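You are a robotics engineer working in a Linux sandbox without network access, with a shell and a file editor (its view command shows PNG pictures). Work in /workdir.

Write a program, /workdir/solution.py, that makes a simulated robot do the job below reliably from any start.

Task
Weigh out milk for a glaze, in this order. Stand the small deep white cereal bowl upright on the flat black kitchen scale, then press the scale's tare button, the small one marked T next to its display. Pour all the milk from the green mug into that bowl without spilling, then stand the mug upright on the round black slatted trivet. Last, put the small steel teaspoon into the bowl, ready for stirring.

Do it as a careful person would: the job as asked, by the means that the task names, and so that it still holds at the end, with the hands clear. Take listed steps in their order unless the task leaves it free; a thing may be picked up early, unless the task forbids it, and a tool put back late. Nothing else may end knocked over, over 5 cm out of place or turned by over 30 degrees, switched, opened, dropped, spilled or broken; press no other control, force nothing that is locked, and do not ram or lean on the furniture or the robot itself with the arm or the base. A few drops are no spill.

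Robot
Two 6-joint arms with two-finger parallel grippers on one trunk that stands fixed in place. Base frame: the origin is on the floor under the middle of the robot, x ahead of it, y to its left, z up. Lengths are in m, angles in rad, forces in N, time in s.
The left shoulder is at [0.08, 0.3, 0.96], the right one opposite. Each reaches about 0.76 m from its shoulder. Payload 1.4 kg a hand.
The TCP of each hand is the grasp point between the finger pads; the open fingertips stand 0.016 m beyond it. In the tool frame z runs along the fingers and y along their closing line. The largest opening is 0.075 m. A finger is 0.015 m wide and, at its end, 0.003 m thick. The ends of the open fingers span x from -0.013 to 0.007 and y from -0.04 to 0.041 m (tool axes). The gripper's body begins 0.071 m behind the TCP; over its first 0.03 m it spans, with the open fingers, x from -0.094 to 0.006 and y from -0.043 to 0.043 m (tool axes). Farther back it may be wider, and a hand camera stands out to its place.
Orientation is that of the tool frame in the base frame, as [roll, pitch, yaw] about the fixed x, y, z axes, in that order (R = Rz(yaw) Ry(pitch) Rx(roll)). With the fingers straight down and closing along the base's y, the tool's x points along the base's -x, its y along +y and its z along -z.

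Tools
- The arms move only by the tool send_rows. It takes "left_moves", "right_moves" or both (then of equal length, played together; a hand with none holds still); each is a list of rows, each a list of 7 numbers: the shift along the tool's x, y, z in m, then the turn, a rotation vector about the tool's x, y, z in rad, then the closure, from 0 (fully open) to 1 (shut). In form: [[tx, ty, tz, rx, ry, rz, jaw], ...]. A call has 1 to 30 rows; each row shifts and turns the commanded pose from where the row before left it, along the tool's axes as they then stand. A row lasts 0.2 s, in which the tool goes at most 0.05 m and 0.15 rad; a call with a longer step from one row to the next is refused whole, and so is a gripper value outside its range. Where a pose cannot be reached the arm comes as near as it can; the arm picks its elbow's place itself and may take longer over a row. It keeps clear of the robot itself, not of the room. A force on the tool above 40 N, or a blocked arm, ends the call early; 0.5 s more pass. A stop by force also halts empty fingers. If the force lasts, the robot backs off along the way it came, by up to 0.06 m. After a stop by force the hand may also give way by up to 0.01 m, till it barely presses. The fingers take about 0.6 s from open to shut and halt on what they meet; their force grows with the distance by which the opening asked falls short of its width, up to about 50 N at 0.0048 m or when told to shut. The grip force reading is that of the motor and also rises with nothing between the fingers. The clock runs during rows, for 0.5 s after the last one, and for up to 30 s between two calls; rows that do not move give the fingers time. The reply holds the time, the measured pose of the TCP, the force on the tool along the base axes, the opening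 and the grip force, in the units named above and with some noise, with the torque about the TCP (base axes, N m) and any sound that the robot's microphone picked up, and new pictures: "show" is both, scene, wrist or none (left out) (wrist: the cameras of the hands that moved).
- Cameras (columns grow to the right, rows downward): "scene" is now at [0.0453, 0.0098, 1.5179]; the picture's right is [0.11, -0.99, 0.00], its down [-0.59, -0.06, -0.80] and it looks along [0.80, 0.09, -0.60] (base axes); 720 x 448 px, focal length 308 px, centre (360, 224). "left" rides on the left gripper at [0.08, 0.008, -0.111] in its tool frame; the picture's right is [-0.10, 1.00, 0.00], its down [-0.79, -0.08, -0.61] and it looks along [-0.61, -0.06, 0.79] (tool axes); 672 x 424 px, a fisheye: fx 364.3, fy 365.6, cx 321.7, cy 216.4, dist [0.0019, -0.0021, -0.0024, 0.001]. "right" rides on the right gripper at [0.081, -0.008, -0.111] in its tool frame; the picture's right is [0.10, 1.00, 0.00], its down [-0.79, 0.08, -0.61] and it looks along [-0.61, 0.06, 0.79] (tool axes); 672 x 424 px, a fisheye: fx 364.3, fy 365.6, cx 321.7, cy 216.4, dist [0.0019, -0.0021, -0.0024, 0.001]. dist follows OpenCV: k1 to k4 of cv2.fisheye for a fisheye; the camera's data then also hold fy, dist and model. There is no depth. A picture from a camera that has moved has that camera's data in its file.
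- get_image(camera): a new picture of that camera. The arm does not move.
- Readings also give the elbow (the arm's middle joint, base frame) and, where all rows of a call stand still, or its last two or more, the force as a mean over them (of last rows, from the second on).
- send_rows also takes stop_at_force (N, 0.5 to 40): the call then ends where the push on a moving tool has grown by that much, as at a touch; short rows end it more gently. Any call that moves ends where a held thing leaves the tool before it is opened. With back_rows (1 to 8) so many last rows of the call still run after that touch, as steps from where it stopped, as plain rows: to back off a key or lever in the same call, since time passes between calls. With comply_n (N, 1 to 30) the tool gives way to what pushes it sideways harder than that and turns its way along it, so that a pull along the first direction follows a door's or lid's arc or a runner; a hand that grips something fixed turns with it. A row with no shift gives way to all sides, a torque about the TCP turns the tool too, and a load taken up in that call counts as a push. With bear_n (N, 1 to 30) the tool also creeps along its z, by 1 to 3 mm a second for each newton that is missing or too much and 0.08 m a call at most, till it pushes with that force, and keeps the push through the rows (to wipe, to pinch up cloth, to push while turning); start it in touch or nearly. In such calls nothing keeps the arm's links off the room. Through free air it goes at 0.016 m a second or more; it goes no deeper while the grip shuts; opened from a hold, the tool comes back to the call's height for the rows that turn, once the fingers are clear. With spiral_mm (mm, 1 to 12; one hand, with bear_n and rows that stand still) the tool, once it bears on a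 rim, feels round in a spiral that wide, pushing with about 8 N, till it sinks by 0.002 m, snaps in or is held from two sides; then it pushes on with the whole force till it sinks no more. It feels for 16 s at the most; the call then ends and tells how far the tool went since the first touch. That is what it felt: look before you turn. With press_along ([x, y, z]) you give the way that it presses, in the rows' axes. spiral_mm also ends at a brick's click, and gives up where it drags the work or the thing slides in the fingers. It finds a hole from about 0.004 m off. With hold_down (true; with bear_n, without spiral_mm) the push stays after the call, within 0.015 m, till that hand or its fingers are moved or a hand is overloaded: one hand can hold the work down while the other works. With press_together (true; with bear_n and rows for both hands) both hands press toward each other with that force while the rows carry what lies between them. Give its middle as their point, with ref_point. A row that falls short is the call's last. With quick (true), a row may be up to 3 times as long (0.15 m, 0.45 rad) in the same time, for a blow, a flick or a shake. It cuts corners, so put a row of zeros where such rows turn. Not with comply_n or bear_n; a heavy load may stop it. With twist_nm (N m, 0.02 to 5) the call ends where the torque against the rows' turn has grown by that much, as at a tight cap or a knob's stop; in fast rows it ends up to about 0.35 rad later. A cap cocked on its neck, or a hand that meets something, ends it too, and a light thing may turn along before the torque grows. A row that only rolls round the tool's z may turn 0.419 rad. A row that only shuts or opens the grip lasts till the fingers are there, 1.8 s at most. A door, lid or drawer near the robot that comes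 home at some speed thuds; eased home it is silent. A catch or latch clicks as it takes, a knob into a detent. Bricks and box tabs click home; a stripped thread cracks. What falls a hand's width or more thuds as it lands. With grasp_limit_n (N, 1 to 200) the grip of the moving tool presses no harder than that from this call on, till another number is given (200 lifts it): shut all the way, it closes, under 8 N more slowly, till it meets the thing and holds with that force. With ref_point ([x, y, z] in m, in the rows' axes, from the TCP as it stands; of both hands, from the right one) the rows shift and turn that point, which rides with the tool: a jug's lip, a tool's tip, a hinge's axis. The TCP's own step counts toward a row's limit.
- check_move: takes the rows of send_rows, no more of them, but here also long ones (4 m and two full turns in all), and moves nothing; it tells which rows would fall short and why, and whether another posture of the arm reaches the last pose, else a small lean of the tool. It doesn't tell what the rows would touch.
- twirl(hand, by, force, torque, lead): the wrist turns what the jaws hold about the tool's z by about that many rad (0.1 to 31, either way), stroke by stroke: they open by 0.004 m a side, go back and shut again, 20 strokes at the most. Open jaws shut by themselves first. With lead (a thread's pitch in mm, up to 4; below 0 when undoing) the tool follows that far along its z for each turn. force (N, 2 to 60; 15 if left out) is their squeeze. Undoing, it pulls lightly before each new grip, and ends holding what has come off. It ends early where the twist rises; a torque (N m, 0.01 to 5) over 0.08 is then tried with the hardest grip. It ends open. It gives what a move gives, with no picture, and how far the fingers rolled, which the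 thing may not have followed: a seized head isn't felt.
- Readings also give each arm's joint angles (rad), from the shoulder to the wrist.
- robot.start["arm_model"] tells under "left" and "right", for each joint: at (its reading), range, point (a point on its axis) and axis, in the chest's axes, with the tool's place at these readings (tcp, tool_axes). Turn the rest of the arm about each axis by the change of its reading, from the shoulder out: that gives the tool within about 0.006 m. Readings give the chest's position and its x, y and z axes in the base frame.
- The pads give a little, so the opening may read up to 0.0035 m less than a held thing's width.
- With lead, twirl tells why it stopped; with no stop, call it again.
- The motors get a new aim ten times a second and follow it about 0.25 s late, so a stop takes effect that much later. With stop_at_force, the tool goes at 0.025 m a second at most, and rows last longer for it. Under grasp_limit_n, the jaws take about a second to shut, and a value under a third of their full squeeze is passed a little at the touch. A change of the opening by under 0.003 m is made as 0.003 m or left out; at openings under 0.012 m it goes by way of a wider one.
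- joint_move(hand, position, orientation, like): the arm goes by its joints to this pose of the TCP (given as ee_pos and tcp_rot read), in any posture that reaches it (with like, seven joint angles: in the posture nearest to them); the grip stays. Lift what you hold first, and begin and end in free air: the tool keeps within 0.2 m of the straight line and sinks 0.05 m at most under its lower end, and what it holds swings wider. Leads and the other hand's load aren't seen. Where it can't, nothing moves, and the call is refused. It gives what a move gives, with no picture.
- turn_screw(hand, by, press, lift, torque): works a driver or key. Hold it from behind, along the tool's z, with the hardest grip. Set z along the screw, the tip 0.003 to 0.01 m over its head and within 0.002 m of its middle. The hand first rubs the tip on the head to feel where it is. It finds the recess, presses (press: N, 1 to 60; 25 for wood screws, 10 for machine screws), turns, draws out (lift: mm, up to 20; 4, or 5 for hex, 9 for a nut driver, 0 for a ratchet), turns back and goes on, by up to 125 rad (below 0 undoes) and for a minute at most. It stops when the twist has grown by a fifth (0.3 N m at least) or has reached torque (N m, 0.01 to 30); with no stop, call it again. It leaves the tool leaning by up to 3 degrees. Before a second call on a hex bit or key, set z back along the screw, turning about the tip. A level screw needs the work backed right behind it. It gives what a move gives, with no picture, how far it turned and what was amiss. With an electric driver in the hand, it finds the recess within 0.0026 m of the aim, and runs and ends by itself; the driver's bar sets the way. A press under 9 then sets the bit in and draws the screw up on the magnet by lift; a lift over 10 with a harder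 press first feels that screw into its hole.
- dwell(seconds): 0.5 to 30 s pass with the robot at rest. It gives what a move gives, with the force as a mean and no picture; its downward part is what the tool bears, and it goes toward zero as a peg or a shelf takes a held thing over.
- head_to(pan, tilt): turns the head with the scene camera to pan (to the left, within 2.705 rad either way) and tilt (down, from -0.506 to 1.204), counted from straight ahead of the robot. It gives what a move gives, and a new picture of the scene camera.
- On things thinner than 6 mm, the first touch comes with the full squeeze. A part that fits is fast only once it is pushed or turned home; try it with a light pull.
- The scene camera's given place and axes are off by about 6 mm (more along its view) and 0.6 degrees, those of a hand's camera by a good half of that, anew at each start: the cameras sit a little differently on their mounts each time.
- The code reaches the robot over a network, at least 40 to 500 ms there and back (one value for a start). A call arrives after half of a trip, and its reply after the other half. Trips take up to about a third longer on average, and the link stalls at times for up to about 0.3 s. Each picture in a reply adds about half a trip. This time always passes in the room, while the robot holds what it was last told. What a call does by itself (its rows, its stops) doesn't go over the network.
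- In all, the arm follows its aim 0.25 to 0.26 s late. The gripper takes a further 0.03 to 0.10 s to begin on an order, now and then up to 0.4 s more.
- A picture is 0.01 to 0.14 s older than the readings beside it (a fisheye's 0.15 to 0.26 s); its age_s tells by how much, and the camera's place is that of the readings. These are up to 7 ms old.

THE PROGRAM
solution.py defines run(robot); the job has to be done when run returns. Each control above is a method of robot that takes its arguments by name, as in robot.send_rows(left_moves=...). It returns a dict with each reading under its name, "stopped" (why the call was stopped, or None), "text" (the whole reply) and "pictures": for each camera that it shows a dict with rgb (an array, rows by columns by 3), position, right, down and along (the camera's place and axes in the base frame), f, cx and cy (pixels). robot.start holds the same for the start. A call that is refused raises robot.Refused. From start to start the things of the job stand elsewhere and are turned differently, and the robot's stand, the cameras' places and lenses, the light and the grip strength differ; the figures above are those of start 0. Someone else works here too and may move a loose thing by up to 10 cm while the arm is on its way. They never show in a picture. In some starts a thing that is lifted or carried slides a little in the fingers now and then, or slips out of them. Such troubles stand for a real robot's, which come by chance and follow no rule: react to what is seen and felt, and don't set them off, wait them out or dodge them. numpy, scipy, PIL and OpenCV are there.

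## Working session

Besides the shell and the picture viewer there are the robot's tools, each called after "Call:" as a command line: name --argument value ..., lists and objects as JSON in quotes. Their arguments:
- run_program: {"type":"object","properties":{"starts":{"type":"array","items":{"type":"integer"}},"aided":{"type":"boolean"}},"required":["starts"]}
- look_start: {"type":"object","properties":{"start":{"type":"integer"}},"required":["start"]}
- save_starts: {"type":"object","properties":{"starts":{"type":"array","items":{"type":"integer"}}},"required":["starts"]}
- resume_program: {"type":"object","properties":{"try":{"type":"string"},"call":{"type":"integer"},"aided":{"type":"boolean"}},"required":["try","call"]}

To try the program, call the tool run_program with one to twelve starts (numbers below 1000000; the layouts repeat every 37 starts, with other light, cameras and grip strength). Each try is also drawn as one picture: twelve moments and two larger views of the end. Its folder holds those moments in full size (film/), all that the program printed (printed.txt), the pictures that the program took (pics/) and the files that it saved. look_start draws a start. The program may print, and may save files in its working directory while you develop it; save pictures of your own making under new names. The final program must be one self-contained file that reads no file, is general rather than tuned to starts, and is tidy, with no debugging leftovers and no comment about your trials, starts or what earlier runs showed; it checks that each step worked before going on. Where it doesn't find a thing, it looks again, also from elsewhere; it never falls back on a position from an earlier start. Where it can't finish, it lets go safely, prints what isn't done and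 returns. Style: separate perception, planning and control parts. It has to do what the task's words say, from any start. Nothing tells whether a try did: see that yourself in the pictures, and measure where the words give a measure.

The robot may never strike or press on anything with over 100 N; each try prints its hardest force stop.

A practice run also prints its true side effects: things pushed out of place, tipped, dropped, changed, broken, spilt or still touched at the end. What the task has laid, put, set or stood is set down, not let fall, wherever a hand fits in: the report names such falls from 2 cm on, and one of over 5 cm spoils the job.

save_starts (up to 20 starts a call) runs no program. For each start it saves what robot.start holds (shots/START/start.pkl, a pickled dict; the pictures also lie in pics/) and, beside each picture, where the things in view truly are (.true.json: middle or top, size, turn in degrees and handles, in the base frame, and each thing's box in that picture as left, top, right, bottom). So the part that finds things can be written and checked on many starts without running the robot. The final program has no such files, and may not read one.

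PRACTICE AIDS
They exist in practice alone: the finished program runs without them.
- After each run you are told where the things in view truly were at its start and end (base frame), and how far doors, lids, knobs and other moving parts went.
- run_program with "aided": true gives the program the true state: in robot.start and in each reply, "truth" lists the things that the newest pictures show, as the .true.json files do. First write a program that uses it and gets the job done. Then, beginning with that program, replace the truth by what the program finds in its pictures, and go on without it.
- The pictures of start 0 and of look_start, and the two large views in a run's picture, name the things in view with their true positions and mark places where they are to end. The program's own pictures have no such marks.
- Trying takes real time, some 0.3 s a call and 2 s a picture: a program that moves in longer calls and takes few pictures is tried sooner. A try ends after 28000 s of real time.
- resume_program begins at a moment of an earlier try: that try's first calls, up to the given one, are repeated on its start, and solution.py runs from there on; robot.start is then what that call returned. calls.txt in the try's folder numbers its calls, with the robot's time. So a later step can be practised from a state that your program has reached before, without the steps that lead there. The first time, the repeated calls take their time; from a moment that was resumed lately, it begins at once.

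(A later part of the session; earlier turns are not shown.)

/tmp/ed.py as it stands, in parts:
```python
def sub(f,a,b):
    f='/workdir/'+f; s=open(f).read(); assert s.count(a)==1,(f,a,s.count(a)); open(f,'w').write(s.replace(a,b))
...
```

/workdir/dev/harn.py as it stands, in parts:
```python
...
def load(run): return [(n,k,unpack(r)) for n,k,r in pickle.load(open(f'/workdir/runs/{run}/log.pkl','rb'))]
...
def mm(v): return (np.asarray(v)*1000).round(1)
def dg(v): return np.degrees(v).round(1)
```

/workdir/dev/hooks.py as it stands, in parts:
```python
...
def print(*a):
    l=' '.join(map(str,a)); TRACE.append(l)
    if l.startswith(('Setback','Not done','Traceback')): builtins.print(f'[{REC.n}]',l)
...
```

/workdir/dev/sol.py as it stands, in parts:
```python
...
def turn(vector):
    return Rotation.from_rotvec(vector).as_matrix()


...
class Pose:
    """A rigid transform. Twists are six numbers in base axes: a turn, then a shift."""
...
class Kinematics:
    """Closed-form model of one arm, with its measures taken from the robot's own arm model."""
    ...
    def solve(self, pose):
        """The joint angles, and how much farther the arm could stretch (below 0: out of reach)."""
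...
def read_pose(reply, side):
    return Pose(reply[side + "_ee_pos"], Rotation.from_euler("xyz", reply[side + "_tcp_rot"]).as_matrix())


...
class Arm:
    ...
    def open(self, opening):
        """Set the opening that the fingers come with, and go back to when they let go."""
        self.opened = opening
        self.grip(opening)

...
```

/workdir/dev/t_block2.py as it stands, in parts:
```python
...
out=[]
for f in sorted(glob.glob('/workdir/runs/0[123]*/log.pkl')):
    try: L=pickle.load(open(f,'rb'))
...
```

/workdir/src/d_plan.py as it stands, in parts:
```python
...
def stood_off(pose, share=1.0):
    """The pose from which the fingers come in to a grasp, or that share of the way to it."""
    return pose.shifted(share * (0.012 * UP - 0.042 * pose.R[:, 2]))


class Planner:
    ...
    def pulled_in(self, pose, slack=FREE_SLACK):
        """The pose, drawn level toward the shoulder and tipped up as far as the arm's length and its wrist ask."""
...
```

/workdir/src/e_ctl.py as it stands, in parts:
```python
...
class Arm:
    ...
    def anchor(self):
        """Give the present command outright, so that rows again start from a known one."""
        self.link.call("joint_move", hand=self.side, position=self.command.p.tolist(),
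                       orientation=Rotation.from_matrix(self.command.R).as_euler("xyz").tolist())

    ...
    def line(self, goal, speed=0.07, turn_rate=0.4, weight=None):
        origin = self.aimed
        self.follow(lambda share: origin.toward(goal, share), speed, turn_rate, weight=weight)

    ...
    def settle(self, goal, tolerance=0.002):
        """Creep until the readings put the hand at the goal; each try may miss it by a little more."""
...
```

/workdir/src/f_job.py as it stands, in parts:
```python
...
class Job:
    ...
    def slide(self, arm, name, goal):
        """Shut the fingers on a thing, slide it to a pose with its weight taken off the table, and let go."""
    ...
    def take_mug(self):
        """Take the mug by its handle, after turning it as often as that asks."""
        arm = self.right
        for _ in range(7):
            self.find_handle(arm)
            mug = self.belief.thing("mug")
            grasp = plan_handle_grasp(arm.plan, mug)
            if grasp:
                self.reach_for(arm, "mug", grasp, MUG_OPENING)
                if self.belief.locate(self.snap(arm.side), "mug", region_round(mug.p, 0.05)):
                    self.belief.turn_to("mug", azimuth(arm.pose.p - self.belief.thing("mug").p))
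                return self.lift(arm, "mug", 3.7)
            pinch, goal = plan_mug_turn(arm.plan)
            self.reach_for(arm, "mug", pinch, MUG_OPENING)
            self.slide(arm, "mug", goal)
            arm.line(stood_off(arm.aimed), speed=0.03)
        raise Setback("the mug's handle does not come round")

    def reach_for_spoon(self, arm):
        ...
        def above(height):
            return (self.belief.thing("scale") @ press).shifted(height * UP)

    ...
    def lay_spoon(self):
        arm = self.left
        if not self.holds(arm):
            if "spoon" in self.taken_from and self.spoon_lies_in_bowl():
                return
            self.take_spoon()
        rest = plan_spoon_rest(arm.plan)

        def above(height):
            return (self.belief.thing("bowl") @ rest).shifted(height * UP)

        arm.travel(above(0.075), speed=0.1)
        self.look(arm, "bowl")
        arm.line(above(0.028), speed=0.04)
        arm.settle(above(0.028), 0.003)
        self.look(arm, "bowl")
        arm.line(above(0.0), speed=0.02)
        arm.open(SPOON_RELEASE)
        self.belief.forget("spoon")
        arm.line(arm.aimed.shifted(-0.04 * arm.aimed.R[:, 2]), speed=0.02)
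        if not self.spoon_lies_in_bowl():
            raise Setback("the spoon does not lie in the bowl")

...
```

```bash
cd /workdir/dev; sed -i "s#runs/0\[123\]\*#runs/0[34]*#" t_block2.py; OMP_NUM_THREADS=1 python t_block2.py | cut -c1-190; python - <<'E'
from harn import *
L=pickle.load(open('/workdir/runs/048_start71/log.pkl','rb')); side='right'
K=Kinematics(L[0][2],side); cmd=read_pose(L[0][2],side)
for i,(n,k,r) in enumerate(L[:269]):
    if n=='joint_move' and k['hand']==side: cmd=Pose(k['position'],Rotation.from_euler('xyz',k['orientation']).as_matrix())
    for row in k.get(side+'_moves',[]):
        cmd=cmd@Pose(row[:3],turn(row[3:6]))
        if i==268: print(mm(cmd.p),dg(K.solve(cmd)[0]))
    if r.get('stopped'): cmd=read_pose(r,side)
print(L[267][2]['t'],L[268][2]['t'],L[268][2]['right_ee_pos'],L[269][2]['right_ee_pos'],L[264][2]['right_ee_pos'])
E
```

```text
031_start7 124 r n 2 extra 1.0 lag0 70 lag 85 rot 13.3 [3.6 2.  7.8 0. ] el 68.9 cmd [0 0 1] last [0 0 0] moved [ -6  -4 -11] row 2 ( 
033_start32 103 r n 10 extra 2.6 lag0 35 lag 84 rot 13.4 [1.  6.5 6.  0.4] el 27.5 cmd [105  41  28] last [3 1 1] moved [ 88  37 -18] row 10  
033_start32 123 r n 9 extra 1.6 lag0 40 lag 102 rot 16.5 [ 3.7  3.   9.8 -1.2] el 28.1 cmd [-20  23  46] last [ 0  0 -1] moved [-30  17 -14] row 9 ( 
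048_start71 268 r n 21 extra 2.3 lag0 46 lag 68 rot 12.8 [0.8 2.5 9.2 0.4] el 60.2 cmd [-17  27  51] last [ 0  0 -2] moved [ 4 44 33] row 21  

033_start32 52 l n 4 extra 0.7 lag0 84 lag 95 rot 15.6 [-5.1 -2.6 -7.7 -1.2] el 66.6 cmd [ -8   2 -10] last [-2  0 -2] moved [-1  0 -1]  
033_start32 51 l n 4 extra 0.6 lag0 71 lag 84 rot 13.5 [-4.6 -2.2 -6.6 -1.1] el 66.2 cmd [ -7   2 -11] last [-1  0 -2] moved [ 0  0 -1]  
033_start32 73 l n 4 extra 0.6 lag0 63 lag 73 rot 12.0 [-4.  -2.  -5.8 -1.3] el 65.7 cmd [ -7   2 -11] last [-1  0 -2] moved [-2  0 -2]  
031_start7 100 r n 2 extra 0.6 lag0 70 lag 71 rot 10.7 [ 3.2  1.8  5.8 -0.1] el 75.6 cmd [0 0 1] last [0 0 1] moved [0 0 0]  
033_start32 50 l n 4 extra 0.6 lag0 58 lag 71 rot 11.1 [-3.9 -2.  -4.8 -0.9] el 65.8 cmd [ -7   2 -11] last [-1  0 -3] moved [0 0 0]  
033_start30 108 r n 9 extra 1.5 lag0 62 lag 71 rot 10.5 [ 3.9 -0.2  6.9 -1.3] el 38.4 cmd [-15  14   6] last [0 0 0] moved [-11  18  -3]  
033_start14 125 r n 9 extra 2.5 lag0 59 lag 71 rot 10.7 [ 3.7  0.2  7.  -1.1] el 47.5 cmd [-17  13  11] last [0 0 0] moved [-14  14   0]  
031_start7 73 r n 2 extra 0.5 lag0 70 lag 70 rot 10.8 [3.2 1.4 6.3 0. ] el 82.0 cmd [0 0 2] last [0 0 1] moved [1 0 2]  
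031_start7 123 r n 9 extra 0.8 lag0 3 lag 70 rot 10.3 [3.4 1.7 5.1 0.1] el 69.0 cmd [11  5 85] last [1 0 6] moved [ 0  0 15]  
031_start7 101 r n 4 extra 0.5 lag0 71 lag 70 rot 10.6 [ 3.1  1.8  5.6 -0.1] el 75.6 cmd [0 0 0] last [0 0 0] moved [0 0 0]  
031_start7 72 r n 9 extra 0.7 lag0 3 lag 70 rot 10.7 [3.2 1.6 5.8 0.1] el 82.1 cmd [10  4 87] last [1 0 6] moved [ 0 -1 16]  
031_start7 102 r n 4 extra 0.6 lag0 70 lag 70 rot 10.6 [ 3.1  1.8  5.6 -0.1] el 75.6 cmd [0 0 0] last [0 0 0] moved [0 0 0]  
031_start7 74 r n 4 extra 0.6 lag0 70 lag 70 rot 10.7 [3.2 1.4 6.2 0. ] el 82.0 cmd [0 0 0] last [0 0 0] moved [0 0 0]  
031_start7 103 r n 4 extra 0.6 lag0 70 lag 70 rot 10.5 [ 3.1  1.8  5.6 -0.1] el 75.6 cmd [0 0 0] last [0 0 0] moved [0 0 0]  
031_start7 99 r n 9 extra 0.7 lag0 2 lag 70 rot 10.5 [ 3.2  1.7  5.4 -0.1] el 75.7 cmd [11  5 87] last [1 0 6] moved [ 0 -1 17]  
031_start7 104 r n 4 extra 0.6 lag0 70 lag 70 rot 10.5 [ 3.1  1.8  5.6 -0.1] el 75.6 cmd [0 0 0] last [0 0 0] moved [0 0 0]  
033_start30 99 r n 9 extra 0.7 lag0 4 lag 69 rot 9.9 [ 3.2  1.9  4.9 -0.4] el 63.8 cmd [ 10   4 100] last [1 0 6] moved [ 0  0 30]  
031_start7 49 r n 2 extra 0.5 lag0 69 lag 69 rot 10.4 [3.1 1.6 5.5 0.3] el 84.6 cmd [0 0 0] last [0 0 0] moved [0 0 0]  
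031_start7 48 r n 9 extra 0.7 lag0 3 lag 69 rot 10.3 [3.2 1.6 5.4 0.2] el 84.7 cmd [10  4 86] last [1 0 6] moved [ 0  0 17]  
031_start7 75 r n 4 extra 0.6 lag0 70 lag 69 rot 10.5 [3.2 1.4 6.  0. ] el 82.0 cmd [0 0 0] last [0 0 0] moved [0 0 0]  
031_start7 24 r n 9 extra 0.7 lag0 3 lag 69 rot 10.4 [ 2.8  2.2  5.3 -0.4] el 86.6 cmd [10  4 85] last [1 0 6] moved [-1 -1 17]  
031_start7 76 r n 4 extra 0.6 lag0 69 lag 69 rot 10.5 [3.2 1.3 6.  0. ] el 82.0 cmd [0 0 0] last [0 0 0] moved [0 0 0]  
031_start7 50 r n 4 extra 0.6 lag0 69 lag 69 rot 10.3 [3.1 1.6 5.5 0.3] el 84.6 cmd [0 0 0] last [0 0 0] moved [0 0 0]  
031_start7 25 r n 2 extra 0.6 lag0 69 lag 69 rot 10.5 [ 2.8  2.   5.6 -0.5] el 86.5 cmd [0 0 1] last [0 0 0] moved [0 0 1]  
031_start7 26 r n 4 extra 0.5 lag0 69 lag 69 rot 10.5 [ 2.8  2.   5.6 -0.3] el 86.5 cmd [0 0 0] last [0 0 0] moved [0 0 0]  
[ 698.4  -11.9 1083.2] [ 33.   54.8  46.9 -10.1 118.5 -43.9]
[ 698.9  -10.4 1080.7] [ 33.   54.4  50.1 -14.4 117.2 -47.3]
[ 700.5  -11.  1081.3] [ 32.8  54.3  53.  -19.7 116.1 -52.6]
[ 703.   -11.4 1076.8] [ 32.6  54.9  55.6 -25.3 114.5 -58.4]
[ 703.4  -10.1 1078.2] [ 32.4  55.2  57.9 -30.7 112.7 -64. ]
[ 703.3   -8.5 1079.5] [ 32.3  55.8  59.9 -35.8 110.5 -69.4]
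[ 702.6   -6.4 1080.6] [ 32.   56.5  61.5 -40.8 108.1 -74.6]
[ 701.3   -4.1 1081.4] [ 31.8  57.4  62.9 -45.5 105.5 -79.6]
[ 699.5   -1.7 1081.9] [ 31.5  58.5  63.9 -50.1 102.7 -84.3]
[6.973e+02 9.000e-01 1.083e+03] [ 31.1  59.7  64.6 -54.2  99.6 -88.8]
[ 694.5    3.4 1091. ] [ 30.6  60.2  64.7 -57.   96.4 -93. ]
[ 691.2    5.8 1103.2] [ 30.1  60.8  64.  -59.5  92.9 -96.9]
[ 687.4    8.1 1117.8] [  29.5   61.3   62.7  -61.6   89.3 -100.6]
[ 683.5   10.5 1125.7] [  28.9   62.    62.   -63.6   85.6 -104.1]
[ 679.8   12.7 1132.8] [  28.3   62.8   61.   -65.    82.2 -107. ]
[ 677.5   14.  1136.6] [  28.    63.3   60.2  -65.8   80.  -108.7]
[ 676.6   14.6 1137.7] [  27.8   63.6   59.8  -66.1   79.1 -109.3]
[ 676.7   14.7 1136.1] [  27.8   63.7   59.9  -66.3   79.1 -109.3]
[ 676.9   14.8 1132.9] [  27.8   64.    60.   -66.6   79.1 -109.3]
[ 677.    14.9 1129.9] [  27.8   64.3   60.1  -66.9   79.1 -109.3]
[ 677.2   14.9 1127.5] [  27.8   64.5   60.2  -67.1   79.1 -109.3]Traceback (most recent call last):
  File "<stdin>", line 10, in <module>
KeyError: 't'
```

```bash
cd /workdir/dev; cat > x.py <<'E'
from ed import *
P='src/d_plan.py'; C='src/e_ctl.py'; J='src/f_job.py'
sub(J,'''            self.slide(arm, "mug", goal)
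            arm.line(stood_off(arm.aimed), speed=0.03)
''','''            self.slide(arm, "mug", goal)
            arm.line(stood_off(arm.aimed), speed=0.03)
            arm.anchor()
''')
sub(J,'''        arm.line(above(0.028), speed=0.04)
        arm.settle(above(0.028), 0.003)
''','''        arm.line(arm.plan.pulled_in(above(0.028)), speed=0.04)
        arm.settle(arm.plan.pulled_in(above(0.028)), 0.003)
''')
E
python x.py; cd ..; dev/build.sh "Job.TRIES=5"; cd dev; OMP_NUM_THREADS=1 python t_plan.py
```

```text
0 bowl pitch 43 left 20 r 0.757 12/0/-80 12/20/-90 -3/30/-90 T(28/5,-100,74) HANDLE 0 27 sp 8.0 slope 55.8 6s
1 bowl pitch 37 left 25 r 0.74 12/0/-80 14/0/-80 11/30/-90 T(28/5,-120,35) HANDLE 0 35 sp 8.0 slope 55.8 4s
2 bowl pitch 37 left 42 r 0.719 14/0/-110 13/0/-90 12/0/-80 T(15/0,-40,100) T(28/5,-70,25) HANDLE 0 35 sp 11.9 slope 55.6 7s
3 bowl pitch 55 left 40 r 0.654 14/0/-110 13/0/-90 13/0/-90 T(28/5,-40,25) HANDLE 0 35 sp 8.0 slope 38.1 2s
4 bowl pitch 37 left 42 r 0.717 14/0/-110 13/0/-90 14/0/-80 T(22/5,-60,50) HANDLE 0 35 sp -4.0 slope 56.9 4s
5 bowl pitch 49 left 30 r 0.74 12/0/-80 14/0/-80 11/30/-90 HANDLE 0 24 sp 8.0 slope 42.9 2s
6 bowl pitch 49 left 16 r 0.757 12/0/-80 11/20/-90 -4/30/-90 T(28/5,-50,49) HANDLE 0 30 sp 8.0 slope 49.3 5s
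7 bowl pitch 49 left 21 r 0.74 12/0/-80 14/0/-80 11/30/-90 HANDLE 0 27 sp -8.0 slope 44.1 3s
8 bowl pitch 43 left 29 r 0.74 12/0/-80 14/0/-80 11/30/-90 T(28/5,-20,111) T(28/5,-100,35) HANDLE 0 35 sp 4.0 slope 50.4 6s
9 bowl pitch 49 left 24 r 0.74 12/0/-80 14/0/-80 11/30/-90 HANDLE 0 27 sp 4.0 slope 43.3 3s
10 bowl pitch 55 left 43 r 0.71 14/0/-110 13/0/-90 14/0/-80 HANDLE 0 35 sp 0.0 slope 37.6 1s
11 bowl pitch 55 left 17 r 0.763 12/0/-80 13/30/-90 -9/30/-90 T(17/5,80,111) HANDLE 0 27 sp -4.0 slope 38.1 3s
12 bowl pitch 37 left 34 r 0.697 14/0/-110 13/0/-90 13/0/-90 T(28/5,120,100) HANDLE 0 27 sp 8.0 slope 53.4 5s
13 bowl pitch 37 left 27 r 0.722 14/0/-110 13/0/-90 9/0/-80 T(28/5,-120,0) HANDLE 0 27 sp 4.0 slope 56.9 4s
14 bowl pitch 55 left 25 r 0.74 12/0/-80 14/0/-80 11/30/-90 T(28/5,60,55) T(28/5,90,0) HANDLE 0 27 sp 0.0 slope 43.5 6s
15 bowl pitch 49 left 26 r 0.74 12/0/-80 14/0/-80 11/30/-90 T(28/5,-90,158) HANDLE 0 35 sp 0.0 slope 49.7 6s
16 bowl pitch 43 left 26 r 0.74 12/0/-80 14/0/-80 11/30/-90 T(17/5,-100,167) HANDLE 0 35 sp 8.0 slope 46.8 5s
17 bowl pitch 55 left 17 r 0.769 12/0/-80 11/30/-90 -11/20/-70 T(22/5,-100,0) HANDLE 0 27 sp -8.0 slope 37.1 2s
18 bowl pitch 43 left 20 r 0.746 12/0/-80 12/0/-80 7/30/-90 T(22/5,60,49) T(28/5,70,35) HANDLE 0 27 sp 11.9 slope 56.9 9s
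19 bowl pitch 49 left 25 r 0.74 12/0/-80 14/0/-80 11/30/-90 T(13/-13,50,158) HANDLE 0 24 sp 0.0 slope 40.8 3s
20 bowl pitch 55 left 16 r 0.744 12/0/-80 13/0/-80 8/30/-90 HANDLE 0 27 sp 4.0 slope 40.8 2s
21 bowl pitch 49 left 19 r 0.753 12/0/-80 13/20/-90 -0/30/-90 T(28/5,-30,75) T(28/5,-100,55) HANDLE 0 27 sp 8.0 slope 46.8 5s
22 bowl pitch 49 left 41 r 0.681 14/0/-110 13/0/-90 13/0/-90 T(22/5,-120,90) HANDLE 0 27 sp 4.0 slope 43.3 3s
23 bowl pitch 49 left 29 r 0.74 12/0/-80 14/0/-80 11/30/-90 T(28/5,-100,111) HANDLE 0 35 sp 11.9 slope 50.4 5s
24 bowl pitch 37 left 38 r 0.705 14/0/-110 13/0/-90 13/0/-90 HANDLE 0 27 sp 8.0 slope 53.8 3s
25 bowl pitch 49 left 24 r 0.74 12/0/-80 14/0/-80 11/30/-90 T(28/5,60,0) HANDLE 0 27 sp 4.0 slope 46.8 3s
26 bowl pitch 55 left 43 r 0.719 14/0/-110 13/0/-90 12/0/-80 T(17/5,-60,74) HANDLE 0 35 sp 4.0 slope 44.1 4s
27 bowl pitch 55 left 44 r 0.74 12/0/-80 14/0/-80 11/30/-90 HANDLE 0 27 sp 0.0 slope 43.5 2s
28 bowl pitch 37 left 18 r 0.74 12/0/-80 14/0/-80 11/30/-90 HANDLE 0 27 sp 15.8 slope 56.9 4s
29 bowl pitch 49 left 18 r 0.754 12/0/-80 13/20/-90 -1/30/-90 HANDLE 0 27 sp 8.0 slope 49.3 4s
30 bowl pitch 43 left 17 r 0.771 12/0/-80 9/30/-90 -13/20/-70 T(15/0,-30,50) HANDLE 0 27 sp 0.0 slope 46.8 5s
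31 bowl pitch 55 left 43 r 0.705 14/0/-110 13/0/-90 13/0/-90 T(28/5,-50,0) HANDLE 0 35 sp 0.0 slope 37.6 2s
32 bowl pitch 43 left 13 r 0.76 12/0/-80 8/20/-90 -7/30/-90 HANDLE 0 35 sp 0.0 slope 46.8 3s
33 bowl pitch 43 left 23 r 0.74 12/0/-80 14/0/-80 11/30/-90 T(22/5,-110,35) HANDLE 0 35 sp 11.9 slope 50.4 5s
34 bowl pitch 43 left 26 r 0.74 12/0/-80 14/0/-80 11/30/-90 T(15/0,50,90) T(28/5,80,111) HANDLE 0 27 sp 11.9 slope 50.4 5s
35 bowl pitch 49 left 22 r 0.75 12/0/-80 8/0/-80 3/30/-90 HANDLE 0 27 sp 8.0 slope 46.8 3s
36 bowl pitch 26 right 23 r 0.719 14/0/-110 13/0/-90 11/0/-80 T(15/0,40,167) T(28/5,100,24) HANDLE 0 27 sp -15.8 slope 59.1 6s
```

Call:
run_program --starts '[62,56,82,108]' --aided true

```text
start 62: the program ran to its end; ended at 336 s after 202 calls; force stops 0; side effects: none; picture: runs/051_start62/film.png
truly, at the start (base frame, m): cereal bowl middle [0.701, 0.333, 0.914], turned -175.0 degrees; kitchen scale middle [0.68, 0.112, 0.889], turned -90.0 degrees; kitchen scale tare button middle [0.594, 0.057, 0.899], slid to -0.0 (shut 0.0, open 0.002); mug middle [0.581, -0.049, 0.927], turned 99.0 degrees; trivet middle [0.633, -0.225, 0.889], turned 88.0 degrees; teaspoon middle [0.529, 0.155, 0.887], turned -82.0 degrees; cutlery drawer middle [0.731, 0.149, 0.725], slid to 0.0 (shut 0.0, open 0.4)
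truly, at the end (base frame, m): cereal bowl middle [0.679, 0.106, 0.932], turned 170.0 degrees; kitchen scale middle [0.68, 0.112, 0.889], turned -90.0 degrees; kitchen scale tare button middle [0.594, 0.057, 0.899], slid to -0.0 (shut 0.0, open 0.002); mug middle [0.615, -0.233, 0.945], turned -159.0 degrees; trivet middle [0.633, -0.225, 0.889], turned 88.0 degrees; teaspoon middle [0.682, 0.069, 0.948], turned 88.0 degrees
truly, parts that move: kitchen scale tare button slides from 0 (shut) to 2 (open) mm: -0 at the start, -0 to 2 on the way, -0 at the end; cutlery drawer slides from 0 (shut) to 400 (open) mm: 0 at the start, 0 to 0 on the way, 0 at the end
[202   336] cpu 13

start 56: the program ran to its end; ended at 345 s after 217 calls; force stops 0; side effects: none; picture: runs/051_start56/film.png
truly, at the start (base frame, m): cereal bowl middle [0.66, 0.358, 0.914], turned -77.0 degrees; kitchen scale middle [0.68, 0.126, 0.889], turned -90.0 degrees; kitchen scale tare button middle [0.594, 0.071, 0.899], slid to -0.0 (shut 0.0, open 0.002); mug middle [0.798, -0.072, 0.927], turned 92.0 degrees; trivet middle [0.662, -0.257, 0.889], turned 165.0 degrees; teaspoon middle [0.521, 0.236, 0.887], turned -97.0 degrees
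truly, at the end (base frame, m): cereal bowl middle [0.671, 0.113, 0.932], turned -103.0 degrees; kitchen scale middle [0.68, 0.126, 0.889], turned -90.0 degrees; kitchen scale tare button middle [0.594, 0.071, 0.899], slid to -0.0 (shut 0.0, open 0.002); mug middle [0.643, -0.261, 0.945], turned -162.0 degrees; trivet middle [0.662, -0.257, 0.889], turned 165.0 degrees; teaspoon middle [0.691, 0.142, 0.947], turned -121.0 degrees
truly, parts that move: kitchen scale tare button slides from 0 (shut) to 2 (open) mm: -0 at the start, -0 to 0.7 on the way, -0 at the end; cutlery drawer slides from 0 (shut) to 400 (open) mm: 0 at the start, 0 to 0 on the way, 0 at the end
[217   345] cpu 15

start 82: the program ran to its end; ended at 399 s after 226 calls; force stops 0; side effects: none; picture: runs/051_start82/film.png
truly, at the start (base frame, m): cereal bowl middle [0.697, 0.307, 0.914], turned -14.0 degrees; kitchen scale middle [0.693, 0.105, 0.889], turned -97.0 degrees; kitchen scale tare button middle [0.601, 0.061, 0.899], slid to -0.0 (shut 0.0, open 0.002); mug middle [0.745, -0.068, 0.927], turned 6.0 degrees; trivet middle [0.567, -0.205, 0.889], turned -90.0 degrees; teaspoon middle [0.514, 0.201, 0.887], turned 90.0 degrees; cutlery drawer middle [0.731, 0.049, 0.725], slid to 0.0 (shut 0.0, open 0.4)
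truly, at the end (base frame, m): cereal bowl middle [0.685, 0.089, 0.932], turned -29.0 degrees; kitchen scale middle [0.693, 0.105, 0.889], turned -97.0 degrees; kitchen scale tare button middle [0.601, 0.061, 0.899], slid to -0.0 (shut 0.0, open 0.002); mug middle [0.549, -0.209, 0.945], turned -167.0 degrees; trivet middle [0.567, -0.205, 0.889], turned -90.0 degrees; teaspoon middle [0.702, 0.058, 0.947], turned 107.0 degrees
truly, parts that move: kitchen scale tare button slides from 0 (shut) to 2 (open) mm: -0 at the start, -0 to 1.5 on the way, -0 at the end; cutlery drawer slides from 0 (shut) to 400 (open) mm: 0 at the start, 0 to 0 on the way, 0 at the end
[226   399] cpu 18

start 108: the program ran to its end; ended at 651 s after 299 calls; force stops 0; side effects: teaspoon was let fall 3 cm into its place; picture: runs/051_start108/film.png
truly, at the start (base frame, m): cereal bowl middle [0.686, 0.4, 0.914], turned -69.0 degrees; kitchen scale middle [0.696, 0.1, 0.889], turned -90.0 degrees; kitchen scale tare button middle [0.61, 0.045, 0.899], slid to -0.0 (shut 0.0, open 0.002); mug middle [0.81, -0.092, 0.927], turned 12.0 degrees; trivet middle [0.61, -0.199, 0.889], turned 93.0 degrees; teaspoon middle [0.556, 0.18, 0.887], turned 90.0 degrees
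truly, at the end (base frame, m): cereal bowl middle [0.703, 0.087, 0.932], turned -106.0 degrees; kitchen scale middle [0.696, 0.1, 0.889], turned -90.0 degrees; kitchen scale tare button middle [0.61, 0.045, 0.899], slid to -0.0 (shut 0.0, open 0.002); mug middle [0.591, -0.199, 0.945], turned -174.0 degrees; trivet middle [0.61, -0.199, 0.889], turned 93.0 degrees; teaspoon middle [0.713, 0.055, 0.947], turned 95.0 degrees
truly, parts that move: kitchen scale tare button slides from 0 (shut) to 2 (open) mm: -0 at the start, -0 to 1.7 on the way, -0 at the end; cutlery drawer slides from 0 (shut) to 400 (open) mm: 0 at the start, 0 to 0 on the way, 0 at the end
[124] Setback: send_rows was stopped: stopped in row 27 (right hand): the held thing left the tool; the commanded pose is now the measured one.
[299   651] cpu 21
```

```bash
cd /workdir; grep -v "stops so far" runs/051_start108/trace.txt | sed 's/| scale.*mug/| mug/; s/trivet \[.*//' | cut -c1-170 | sed -n '/pour_milk/,$p' | grep -v "handle_yaw\|view right\|find_handle" | head -150; grep "plan_mug_turn\|off \[\|grip 0.0" runs/051_start56/trace.txt | cut -c1-150
```

```text
[ 62   134] ===== pour_milk
[ 62   134] survey bowl mug
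[ 63   135]  scene {'scale': 0.7, 'trivet': 0.91, 'bowl': 0.92, 'mug': 0.85} | mug [2.7, -10.2] 159.9 
[ 63   135] take_mug
[ 66   143]    right {'scale': 0.97, 'trivet': 0.88, 'mug': 0.88} hand [4.6, -14.3, -15.4] 5.5 | mug [4.4, -5.5] 159.9 
[ 67   146]    lag right [1.1, -1.7, 8.6] [-0.2, -0.1, -1.4, 0.9, -0.2, -0.0] lead [0.1, 0.4, -0.6, 0.5, -0.3, -0.3]
[ 71   156]    right {'trivet': 0.91, 'mug': 0.75} hand [0.7, 0.8, -2.9] 0.2 | mug [4.6, -5.7] 159.9 
[ 71   156]  plan_mug_turn pitch 15.0 at [-26.7, 27.5, 94.4] turn -40.0 move [-85.4, 28.8, 0.0] (0.8s)
[ 71   156]  reach_for right mug [-26.7, 27.5, 94.4] 0.045
[ 78   171]   right {'mug': 0.95} hand [-0.6, -0.9, -0.6] 0.1 | mug [4.8, -5.4] 0.1 
[ 79   174]   lag right [0.2, -0.3, 8.9] [-0.1, -1.1, 1.1, -1.5, -0.2, 0.2] lead [0.1, 0.3, -0.6, 0.3, 0.2, 0.4]
[ 82   177]   right {'mug': 1.0} hand [-1.1, -1.1, 0.8] 0.1 | mug [5.1, -5.2] 0.1 
[ 87   187]   -> pitch 15.0 off [-2.2, 1.3, -2.0] 0.5
[ 87   187]  slide right mug [710.6, -72.9, 880.1]
[ 88   190]   grip 0.0 -> 6.1
[ 98   214]    right {'scale': 1.0, 'trivet': 0.81, 'bowl': 1.0, 'mug': 0.75} hand [0.1, -1.0, -0.7] 0.4 | mug [4.8, -6.8] 18.1 
[102   225]    right {'trivet': 0.75, 'mug': 0.89} hand [0.5, -0.4, 0.5] 0.4 | mug [4.3, -6.6] 18.1 
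[105   232]    right {'scale': 1.0, 'bowl': 0.98, 'mug': 0.85} hand [0.7, 0.1, 0.0] 0.4 | mug [4.1, -6.3] 18.1 
[105   232]  plan_mug_turn pitch 17.0 at [-25.1, -26.5, 94.4] turn -90.0 move [-31.7, 15.6, 0.0] (0.5s)
[105   232]  reach_for right mug [-25.1, -26.5, 94.4] 0.045
[110   242]   right {'mug': 0.95} hand [-1.1, -0.7, 1.1] 0.1 | mug [4.5, -6.0] -1.6 
[115   250]   right {'mug': 0.93} hand [-0.1, -0.5, -0.7] 0.1 | mug [4.6, -6.0] -1.6 
[116   254]   lag right [1.7, -0.8, 9.5] [-0.1, -0.5, -0.3, -0.4, -0.3, -0.5] lead [0.2, 0.0, -0.1, -0.5, 0.0, -0.0]
[121   262]   -> pitch 17.0 off [-1.3, 1.6, -0.7] 0.6
[121   262]  slide right mug [679.1, -62.0, 879.9]
[122   265]   grip 0.0 -> 4.2
[123   267]   lag right [0.7, -1.1, 9.7] [-0.1, -0.5, -0.6, 0.6, -0.3, -1.2] lead [-0.1, -0.3, 0.3, 0.6, -0.3, -0.8]
      #124> stopped in row 27 (right hand): the held thing left the tool; the commanded pose is now the measured one
Setback: send_rows was stopped: stopped in row 27 (right hand): the held thing left the tool; the commanded pose is now the measured one.
[124   274] recover
[125   275]  withdraw left
[130   285]  lag right [-4.6, -2.7, -18.5] [-0.0, 0.2, 1.5, 1.4, -0.3, 0.2] lead [-0.0, 0.1, -0.0, -0.1, -0.0, -0.0]
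[131   288]  withdraw right
[132   290]   lag right [-2.9, -1.8, -26.7] [-0.1, 1.7, 0.0, 3.0, -0.5, 0.7] lead [0.2, -0.8, 0.6, -0.5, 0.3, 0.3]
[133   295]   lag right [-1.3, -0.1, 8.0] [1.9, 2.5, -4.2, 4.0, 3.2, -0.2] lead [-0.2, -0.8, 0.6, 0.5, -0.3, -0.3]
[135   299]  survey
[136   300]   scene {'scale': 0.7, 'trivet': 0.91, 'bowl': 0.94, 'mug': 0.26} | mug [4.0, -13.8] 55.4 
[136   300]   locate mug True [711.5, -69.6, 880.0] -47.6 0.86 | mug [4.2, -6.1] 55.4 
[136   300] ===== pour_milk
[136   300] survey bowl mug
[137   302]  scene {'scale': 0.71, 'trivet': 0.89, 'bowl': 0.94, 'mug': 0.85} | mug [4.0, -6.1] 55.4 
[137   302] take_mug
[140   310]    right {'scale': 1.0, 'trivet': 0.81, 'bowl': 1.0, 'mug': 0.79} hand [0.2, -0.8, 0.4] 0.1 | mug [3.9, -6.2] 55.4 
[144   321]    right {'trivet': 0.8, 'mug': 0.82} hand [0.0, 0.5, -0.1] 0.2 | mug [3.8, -6.3] 55.4 
[144   321]  plan_mug_turn pitch 28.0 at [-3.9, -35.8, 94.3] turn -40.0 move [0.0, 0.0, 0.0] (0.5s)
[144   321]  reach_for right mug [-3.9, -35.8, 94.3] 0.045
[147   332]   lag right [-0.5, 3.2, -15.2] [0.3, 1.5, -0.1, 0.3, 0.2, -0.1] lead [-0.2, 0.5, 0.6, -0.5, -0.3, -0.3]
[150   335]   right {'scale': 1.0, 'mug': 0.88} hand [-0.4, -0.4, -0.7] 0.2 | mug [4.0, -6.1] -1.4 
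[151   338]   lag right [2.4, -2.4, 11.2] [-0.3, -1.0, 0.6, -1.0, -0.2, 0.0] lead [-0.1, 0.1, -0.7, -0.2, 0.3, 0.4]
[155   343]   right {'mug': 0.93} hand [-0.5, -0.5, 0.3] 0.1 | mug [4.1, -6.0] -1.4 
[156   346]   lag right [1.7, 1.4, 7.7] [0.1, 0.3, -1.8, 0.6, -0.0, 0.1] lead [0.2, 0.7, -1.4, 0.7, 0.1, 0.2]
[161   354]   -> pitch 28.0 off [-4.3, -0.9, -2.5] 0.9
[161   354]  slide right mug [711.1, -69.7, 879.9]
[168   368]    right {'scale': 1.0, 'trivet': 0.81, 'bowl': 1.0, 'mug': 0.82} hand [0.0, -1.1, -0.2] 0.2 | mug [4.0, -6.2] -1.4 
[172   380]    right {'trivet': 0.81, 'mug': 0.85} hand [0.2, 0.3, -0.4] 0.1 | mug [4.1, -5.9] -1.4 
[172   380]  plan_mug_turn pitch 28.0 at [-3.9, -35.8, 94.3] turn -40.0 move [0.0, 0.0, 0.0] (0.5s)
[172   380]  reach_for right mug [-3.9, -35.8, 94.3] 0.045
[175   390]   lag right [-1.6, 2.7, -14.1] [0.2, 0.9, 0.9, -0.2, 0.1, -0.1] lead [-0.2, 0.8, 0.7, -0.5, -0.3, -0.3]
[178   393]   right {'scale': 0.98, 'mug': 0.87} hand [-0.4, -0.1, -0.6] 0.2 | mug [4.2, -5.8] -1.2 
[179   396]   lag right [1.4, -2.6, 12.9] [-0.2, -1.5, 0.9, -1.0, 0.1, -0.1] lead [-0.0, 0.3, -1.2, 0.0, 0.3, 0.4]
[183   401]   right {'mug': 0.95} hand [-0.2, -0.2, -0.2] 0.1 | mug [4.4, -5.6] -1.2 
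[186   407]   -> pitch 28.0 off [5.2, -0.7, 2.7] 0.4
[186   407]  slide right mug [711.3, -69.4, 879.9]
[187   410]   grip 0.0 -> 6.1
[197   433]    right {'scale': 1.0, 'trivet': 0.83, 'bowl': 1.0, 'mug': 0.81} hand [-0.3, -0.1, -0.3] 0.1 | mug [3.0, -5.9] 4.8 
[201   444]    right {'trivet': 0.79, 'mug': 0.74} hand [0.3, 0.4, -0.6] 0.2 | mug [3.1, -5.6] 4.8 
[201   444]  reach_for right mug [57.0, 0.0, 51.0] 0.045
[206   455]   right {'trivet': 1.0, 'mug': 0.91} hand [1.2, -0.3, 1.7] 0.2 | mug [3.4, -5.2] -2.6 
[211   463]   right {'trivet': 1.0, 'mug': 0.95} hand [0.6, -0.1, -1.0] 0.1 | mug [3.7, -4.9] -2.6 
[216   472]   -> pitch 35.0 off [2.3, 0.1, 0.7] 0.7
[218   474]  locate mug True [713.8, -70.2, 879.9] -151.6 0.93 | mug [3.3, -5.7] -1.6 
[218   474]  lift right mug 3.7
[219   477]   grip 0.0 -> 12.2
[220   481]   true (1, 0.908)
[220   481]   -> opening 12.2 weight 3.7
[220   481] ===== pour_milk
[222   482] right {'mug': 0.98} hand [0.0, 0.0, -0.0] 0.0 | mug* [6.7, -4.9, 2.1] tilt 0.8 
[223   482] scene {'mug': 0.87, 'scale': 0.72, 'trivet': 1.0, 'bowl': 0.95} | mug* [5.7, -5.4, 2.3] tilt 0.9 
[223   482] Pour margin 9.2 short 0.03 lip -90.0 ways [90.0, 135.0] (0.6s)
[226   488] right {'mug': 0.98, 'trivet': 1.0} hand [-0.2, 0.2, -0.6] 0.1 | mug* [6.1, -4.4, 0.6] tilt 0.4 
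[227   488] scene {'mug': 0.84, 'scale': 0.7, 'trivet': 1.0, 'bowl': 0.94} | mug* [5.0, -4.7, 0.9] tilt 0.5 
[230   496] right {'mug': 0.95, 'scale': 0.97} hand [-0.6, -0.3, -1.8] 0.4 | mug* [4.1, -6.7, -0.2] tilt 23.0 
[231   496] scene {'scale': 0.72, 'bowl': 0.96} | mug* [4.1, -6.7, -0.2] tilt 23.0 
[232   501] lag right [-0.1, -0.9, -10.0] [-0.1, 0.6, 0.6, 0.0, -0.1, -0.0] lead [0.2, -0.4, 0.7, -0.5, 0.3, -0.3]
[234   503] right {'mug': 1.0, 'scale': 0.95} hand [-0.0, 0.7, -1.8] 0.2 | mug* [4.3, -6.3, -0.1] tilt 44.7 
[235   503] scene {'scale': 0.72, 'bowl': 0.98} | mug* [4.3, -6.3, -0.1] tilt 44.7 
[239   516] right {'mug': 0.93, 'scale': 0.91, 'bowl': 0.86} hand [-0.5, 0.9, -0.8] 0.2 | mug* [4.8, -4.5, 1.6] tilt 116.5 
[240   523] plan_set_down pitch 34.9 lean 0.0 slide 5.2 (0.0s)
[241   526] view left scale 68 0 0 [0.0, -0.086, 0.018]
[244   531]  left {'scale': 1.0, 'trivet': 0.73, 'bowl': 1.0} hand [0.5, -0.4, -0.7] 0.1 | mug* [5.4, -3.3, 1.0] tilt 0.3 
[244   531] display_width 0.78 (0.0s)
[246   537] ===== stand_mug
[246   537] set_down right mug f trivet
[248   539]  right {'mug': 0.95, 'trivet': 1.0} hand [-0.3, -0.7, -0.8] 0.0 | mug* [5.9, -3.6, 0.3] tilt 1.4 
[249   539]  scene {'scale': 0.72, 'bowl': 0.94} | mug* [5.9, -3.6, 0.3] tilt 1.4 
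[249   539]  plan_set_down pitch 33.8 lean 0.0 slide 6.1 (0.0s)
[254   551]  right {'mug': 0.95, 'trivet': 0.95} hand [1.0, -0.0, -0.4] 0.0 | mug* [5.6, -3.2, -0.5] tilt 1.3 
[255   551]  scene {'scale': 0.69, 'trivet': 0.88, 'bowl': 0.94} | mug* [5.5, -3.2, -0.5] tilt 1.3 
[255   551]  plan_set_down pitch 35.4 lean 0.0 slide 5.4 (0.0s)
[259   562]  withdraw right
[263   571] survey mug trivet
[264   573]  scene {'scale': 0.7, 'trivet': 0.91, 'bowl': 0.94, 'mug': 0.5} | mug [3.4, -5.3] -3.1 
[264   573] ===== lay_spoon
[264   573] take_spoon
[264   573]  survey spoon bowl
[265   575]   scene {'scale': 0.69, 'trivet': 0.91, 'bowl': 0.94, 'mug': 0.53} | mug [3.4, -5.3] -3.1 
[265   575]   locate spoon True [559.4, 175.6, 880.0] 91.0 0.27 | mug [3.4, -5.3] -3.1 
[265   575]  plan_spoon_grasp pitch 73.1 near finger up -12.0 lean 11.7 (0.1s)
[268   582]  left {'scale': 1.0, 'bowl': 1.0} hand [1.2, -0.5, 0.2] 0.3 | mug [2.9, -5.1] -3.1 
[268   582]  locate spoon True [559.8, 181.3, 880.0] 90.5 0.19 | mug [2.9, -5.1] -3.1 
[268   582]  plan_spoon_grasp pitch 73.1 near finger up -12.0 lean 11.7 (0.1s)
[277   600]  lift left spoon 0.0
[277   600]   tip in spoon frame [11.5, -1.8, 6.8] force [9.4, -5.0, 6.7] 0
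[278   602]   grip 0.0 -> 4.6
[279   605]   true (2, 0.907)
[279   605]   -> opening 4.6 weight 0.0
[279   605] plan_spoon_rest pitch 30.0 slope 59.8 (4.0s)
[283   618] left {'trivet': 0.57, 'bowl': 0.85, 'mug': 0.88} hand [0.8, 0.3, 1.0] 0.3 | mug [2.0, -5.0] -3.1 
[284   618] scene {'scale': 0.83, 'trivet': 0.89, 'bowl': 0.87, 'mug': 0.57} | mug [2.1, -5.0] -3.1 
[290   629] left {'bowl': 0.95, 'mug': 0.93} hand [-0.1, -0.0, -0.4] 0.1 | mug [2.1, -5.1] -3.1 
[291   629] scene {'scale': 0.78, 'trivet': 0.87, 'mug': 0.53} | mug [2.1, -5.1] -3.1 
[292   634] lag left [0.2, 2.0, 9.3] [-0.1, -0.9, -0.0, 0.1, 0.4, 0.1] lead [-0.2, -0.8, 0.5, -0.9, 0.4, -0.0]
[294   639] view left bowl 50 -20 70
[297   644]  left {'scale': 1.0, 'bowl': 0.98, 'mug': 0.81} hand [-0.3, 0.3, 0.6] 0.2 | mug [2.0, -5.2] -3.1 
[297   644] steel_in_bowl 0.0667361835245047 (0.0s)
[299   651] cpu 21
[ 26    39]  -> pitch 49.4 off [1.9, -1.8, 1.0] 0.4
[ 27    40]  grip 0.0 -> 10.9
[ 74   120]  plan_mug_turn pitch 13.0 at [-29.5, 34.5, 94.3] turn 50.0 move [-151.1, -16.7, 0.0] (1.3s)
[ 89   140]   -> pitch 13.0 off [-4.5, -0.9, -1.4] 0.4
[101   162]  plan_mug_turn pitch 13.0 at [-24.4, 35.4, 94.3] turn 50.0 move [-158.0, 7.0, 0.0] (1.4s)
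[114   179]   -> pitch 13.0 off [-3.4, 0.5, 0.4] 0.5
[115   181]   grip 0.0 -> 3.5
[139   222]   -> pitch 27.0 off [-0.2, -0.1, -0.5] 0.1
[142   224]   grip 0.0 -> 12.5
[199   311]   grip 0.0 -> 4.7
```

```bash
cd /workdir && ls && wc -l src/*.py && cat dev/build.sh dev/mk.sh
```

```text
__pycache__
ck
dev
pics
runs
shots
solution.py
src
start0
  265 src/a_base.py
  523 src/b_see.py
  100 src/c_find.py
  441 src/d_plan.py
  190 src/e_ctl.py
  425 src/f_job.py
 1944 total
#!/bin/bash
# usage: build.sh ['python config line']
cd /workdir; bash dev/mk.sh; python - "$1" <<'P'
import sys
open('solution.py','w').write(open('dev/sol.py').read()+open('dev/hooks.py').read().replace('#CONFIG',sys.argv[1]))
P
python -m py_compile solution.py && python -m pyflakes dev/sol.py 2>/dev/null; true
#!/bin/bash
cd /workdir; cat src/[a-z]_*.py > dev/sol.py
```

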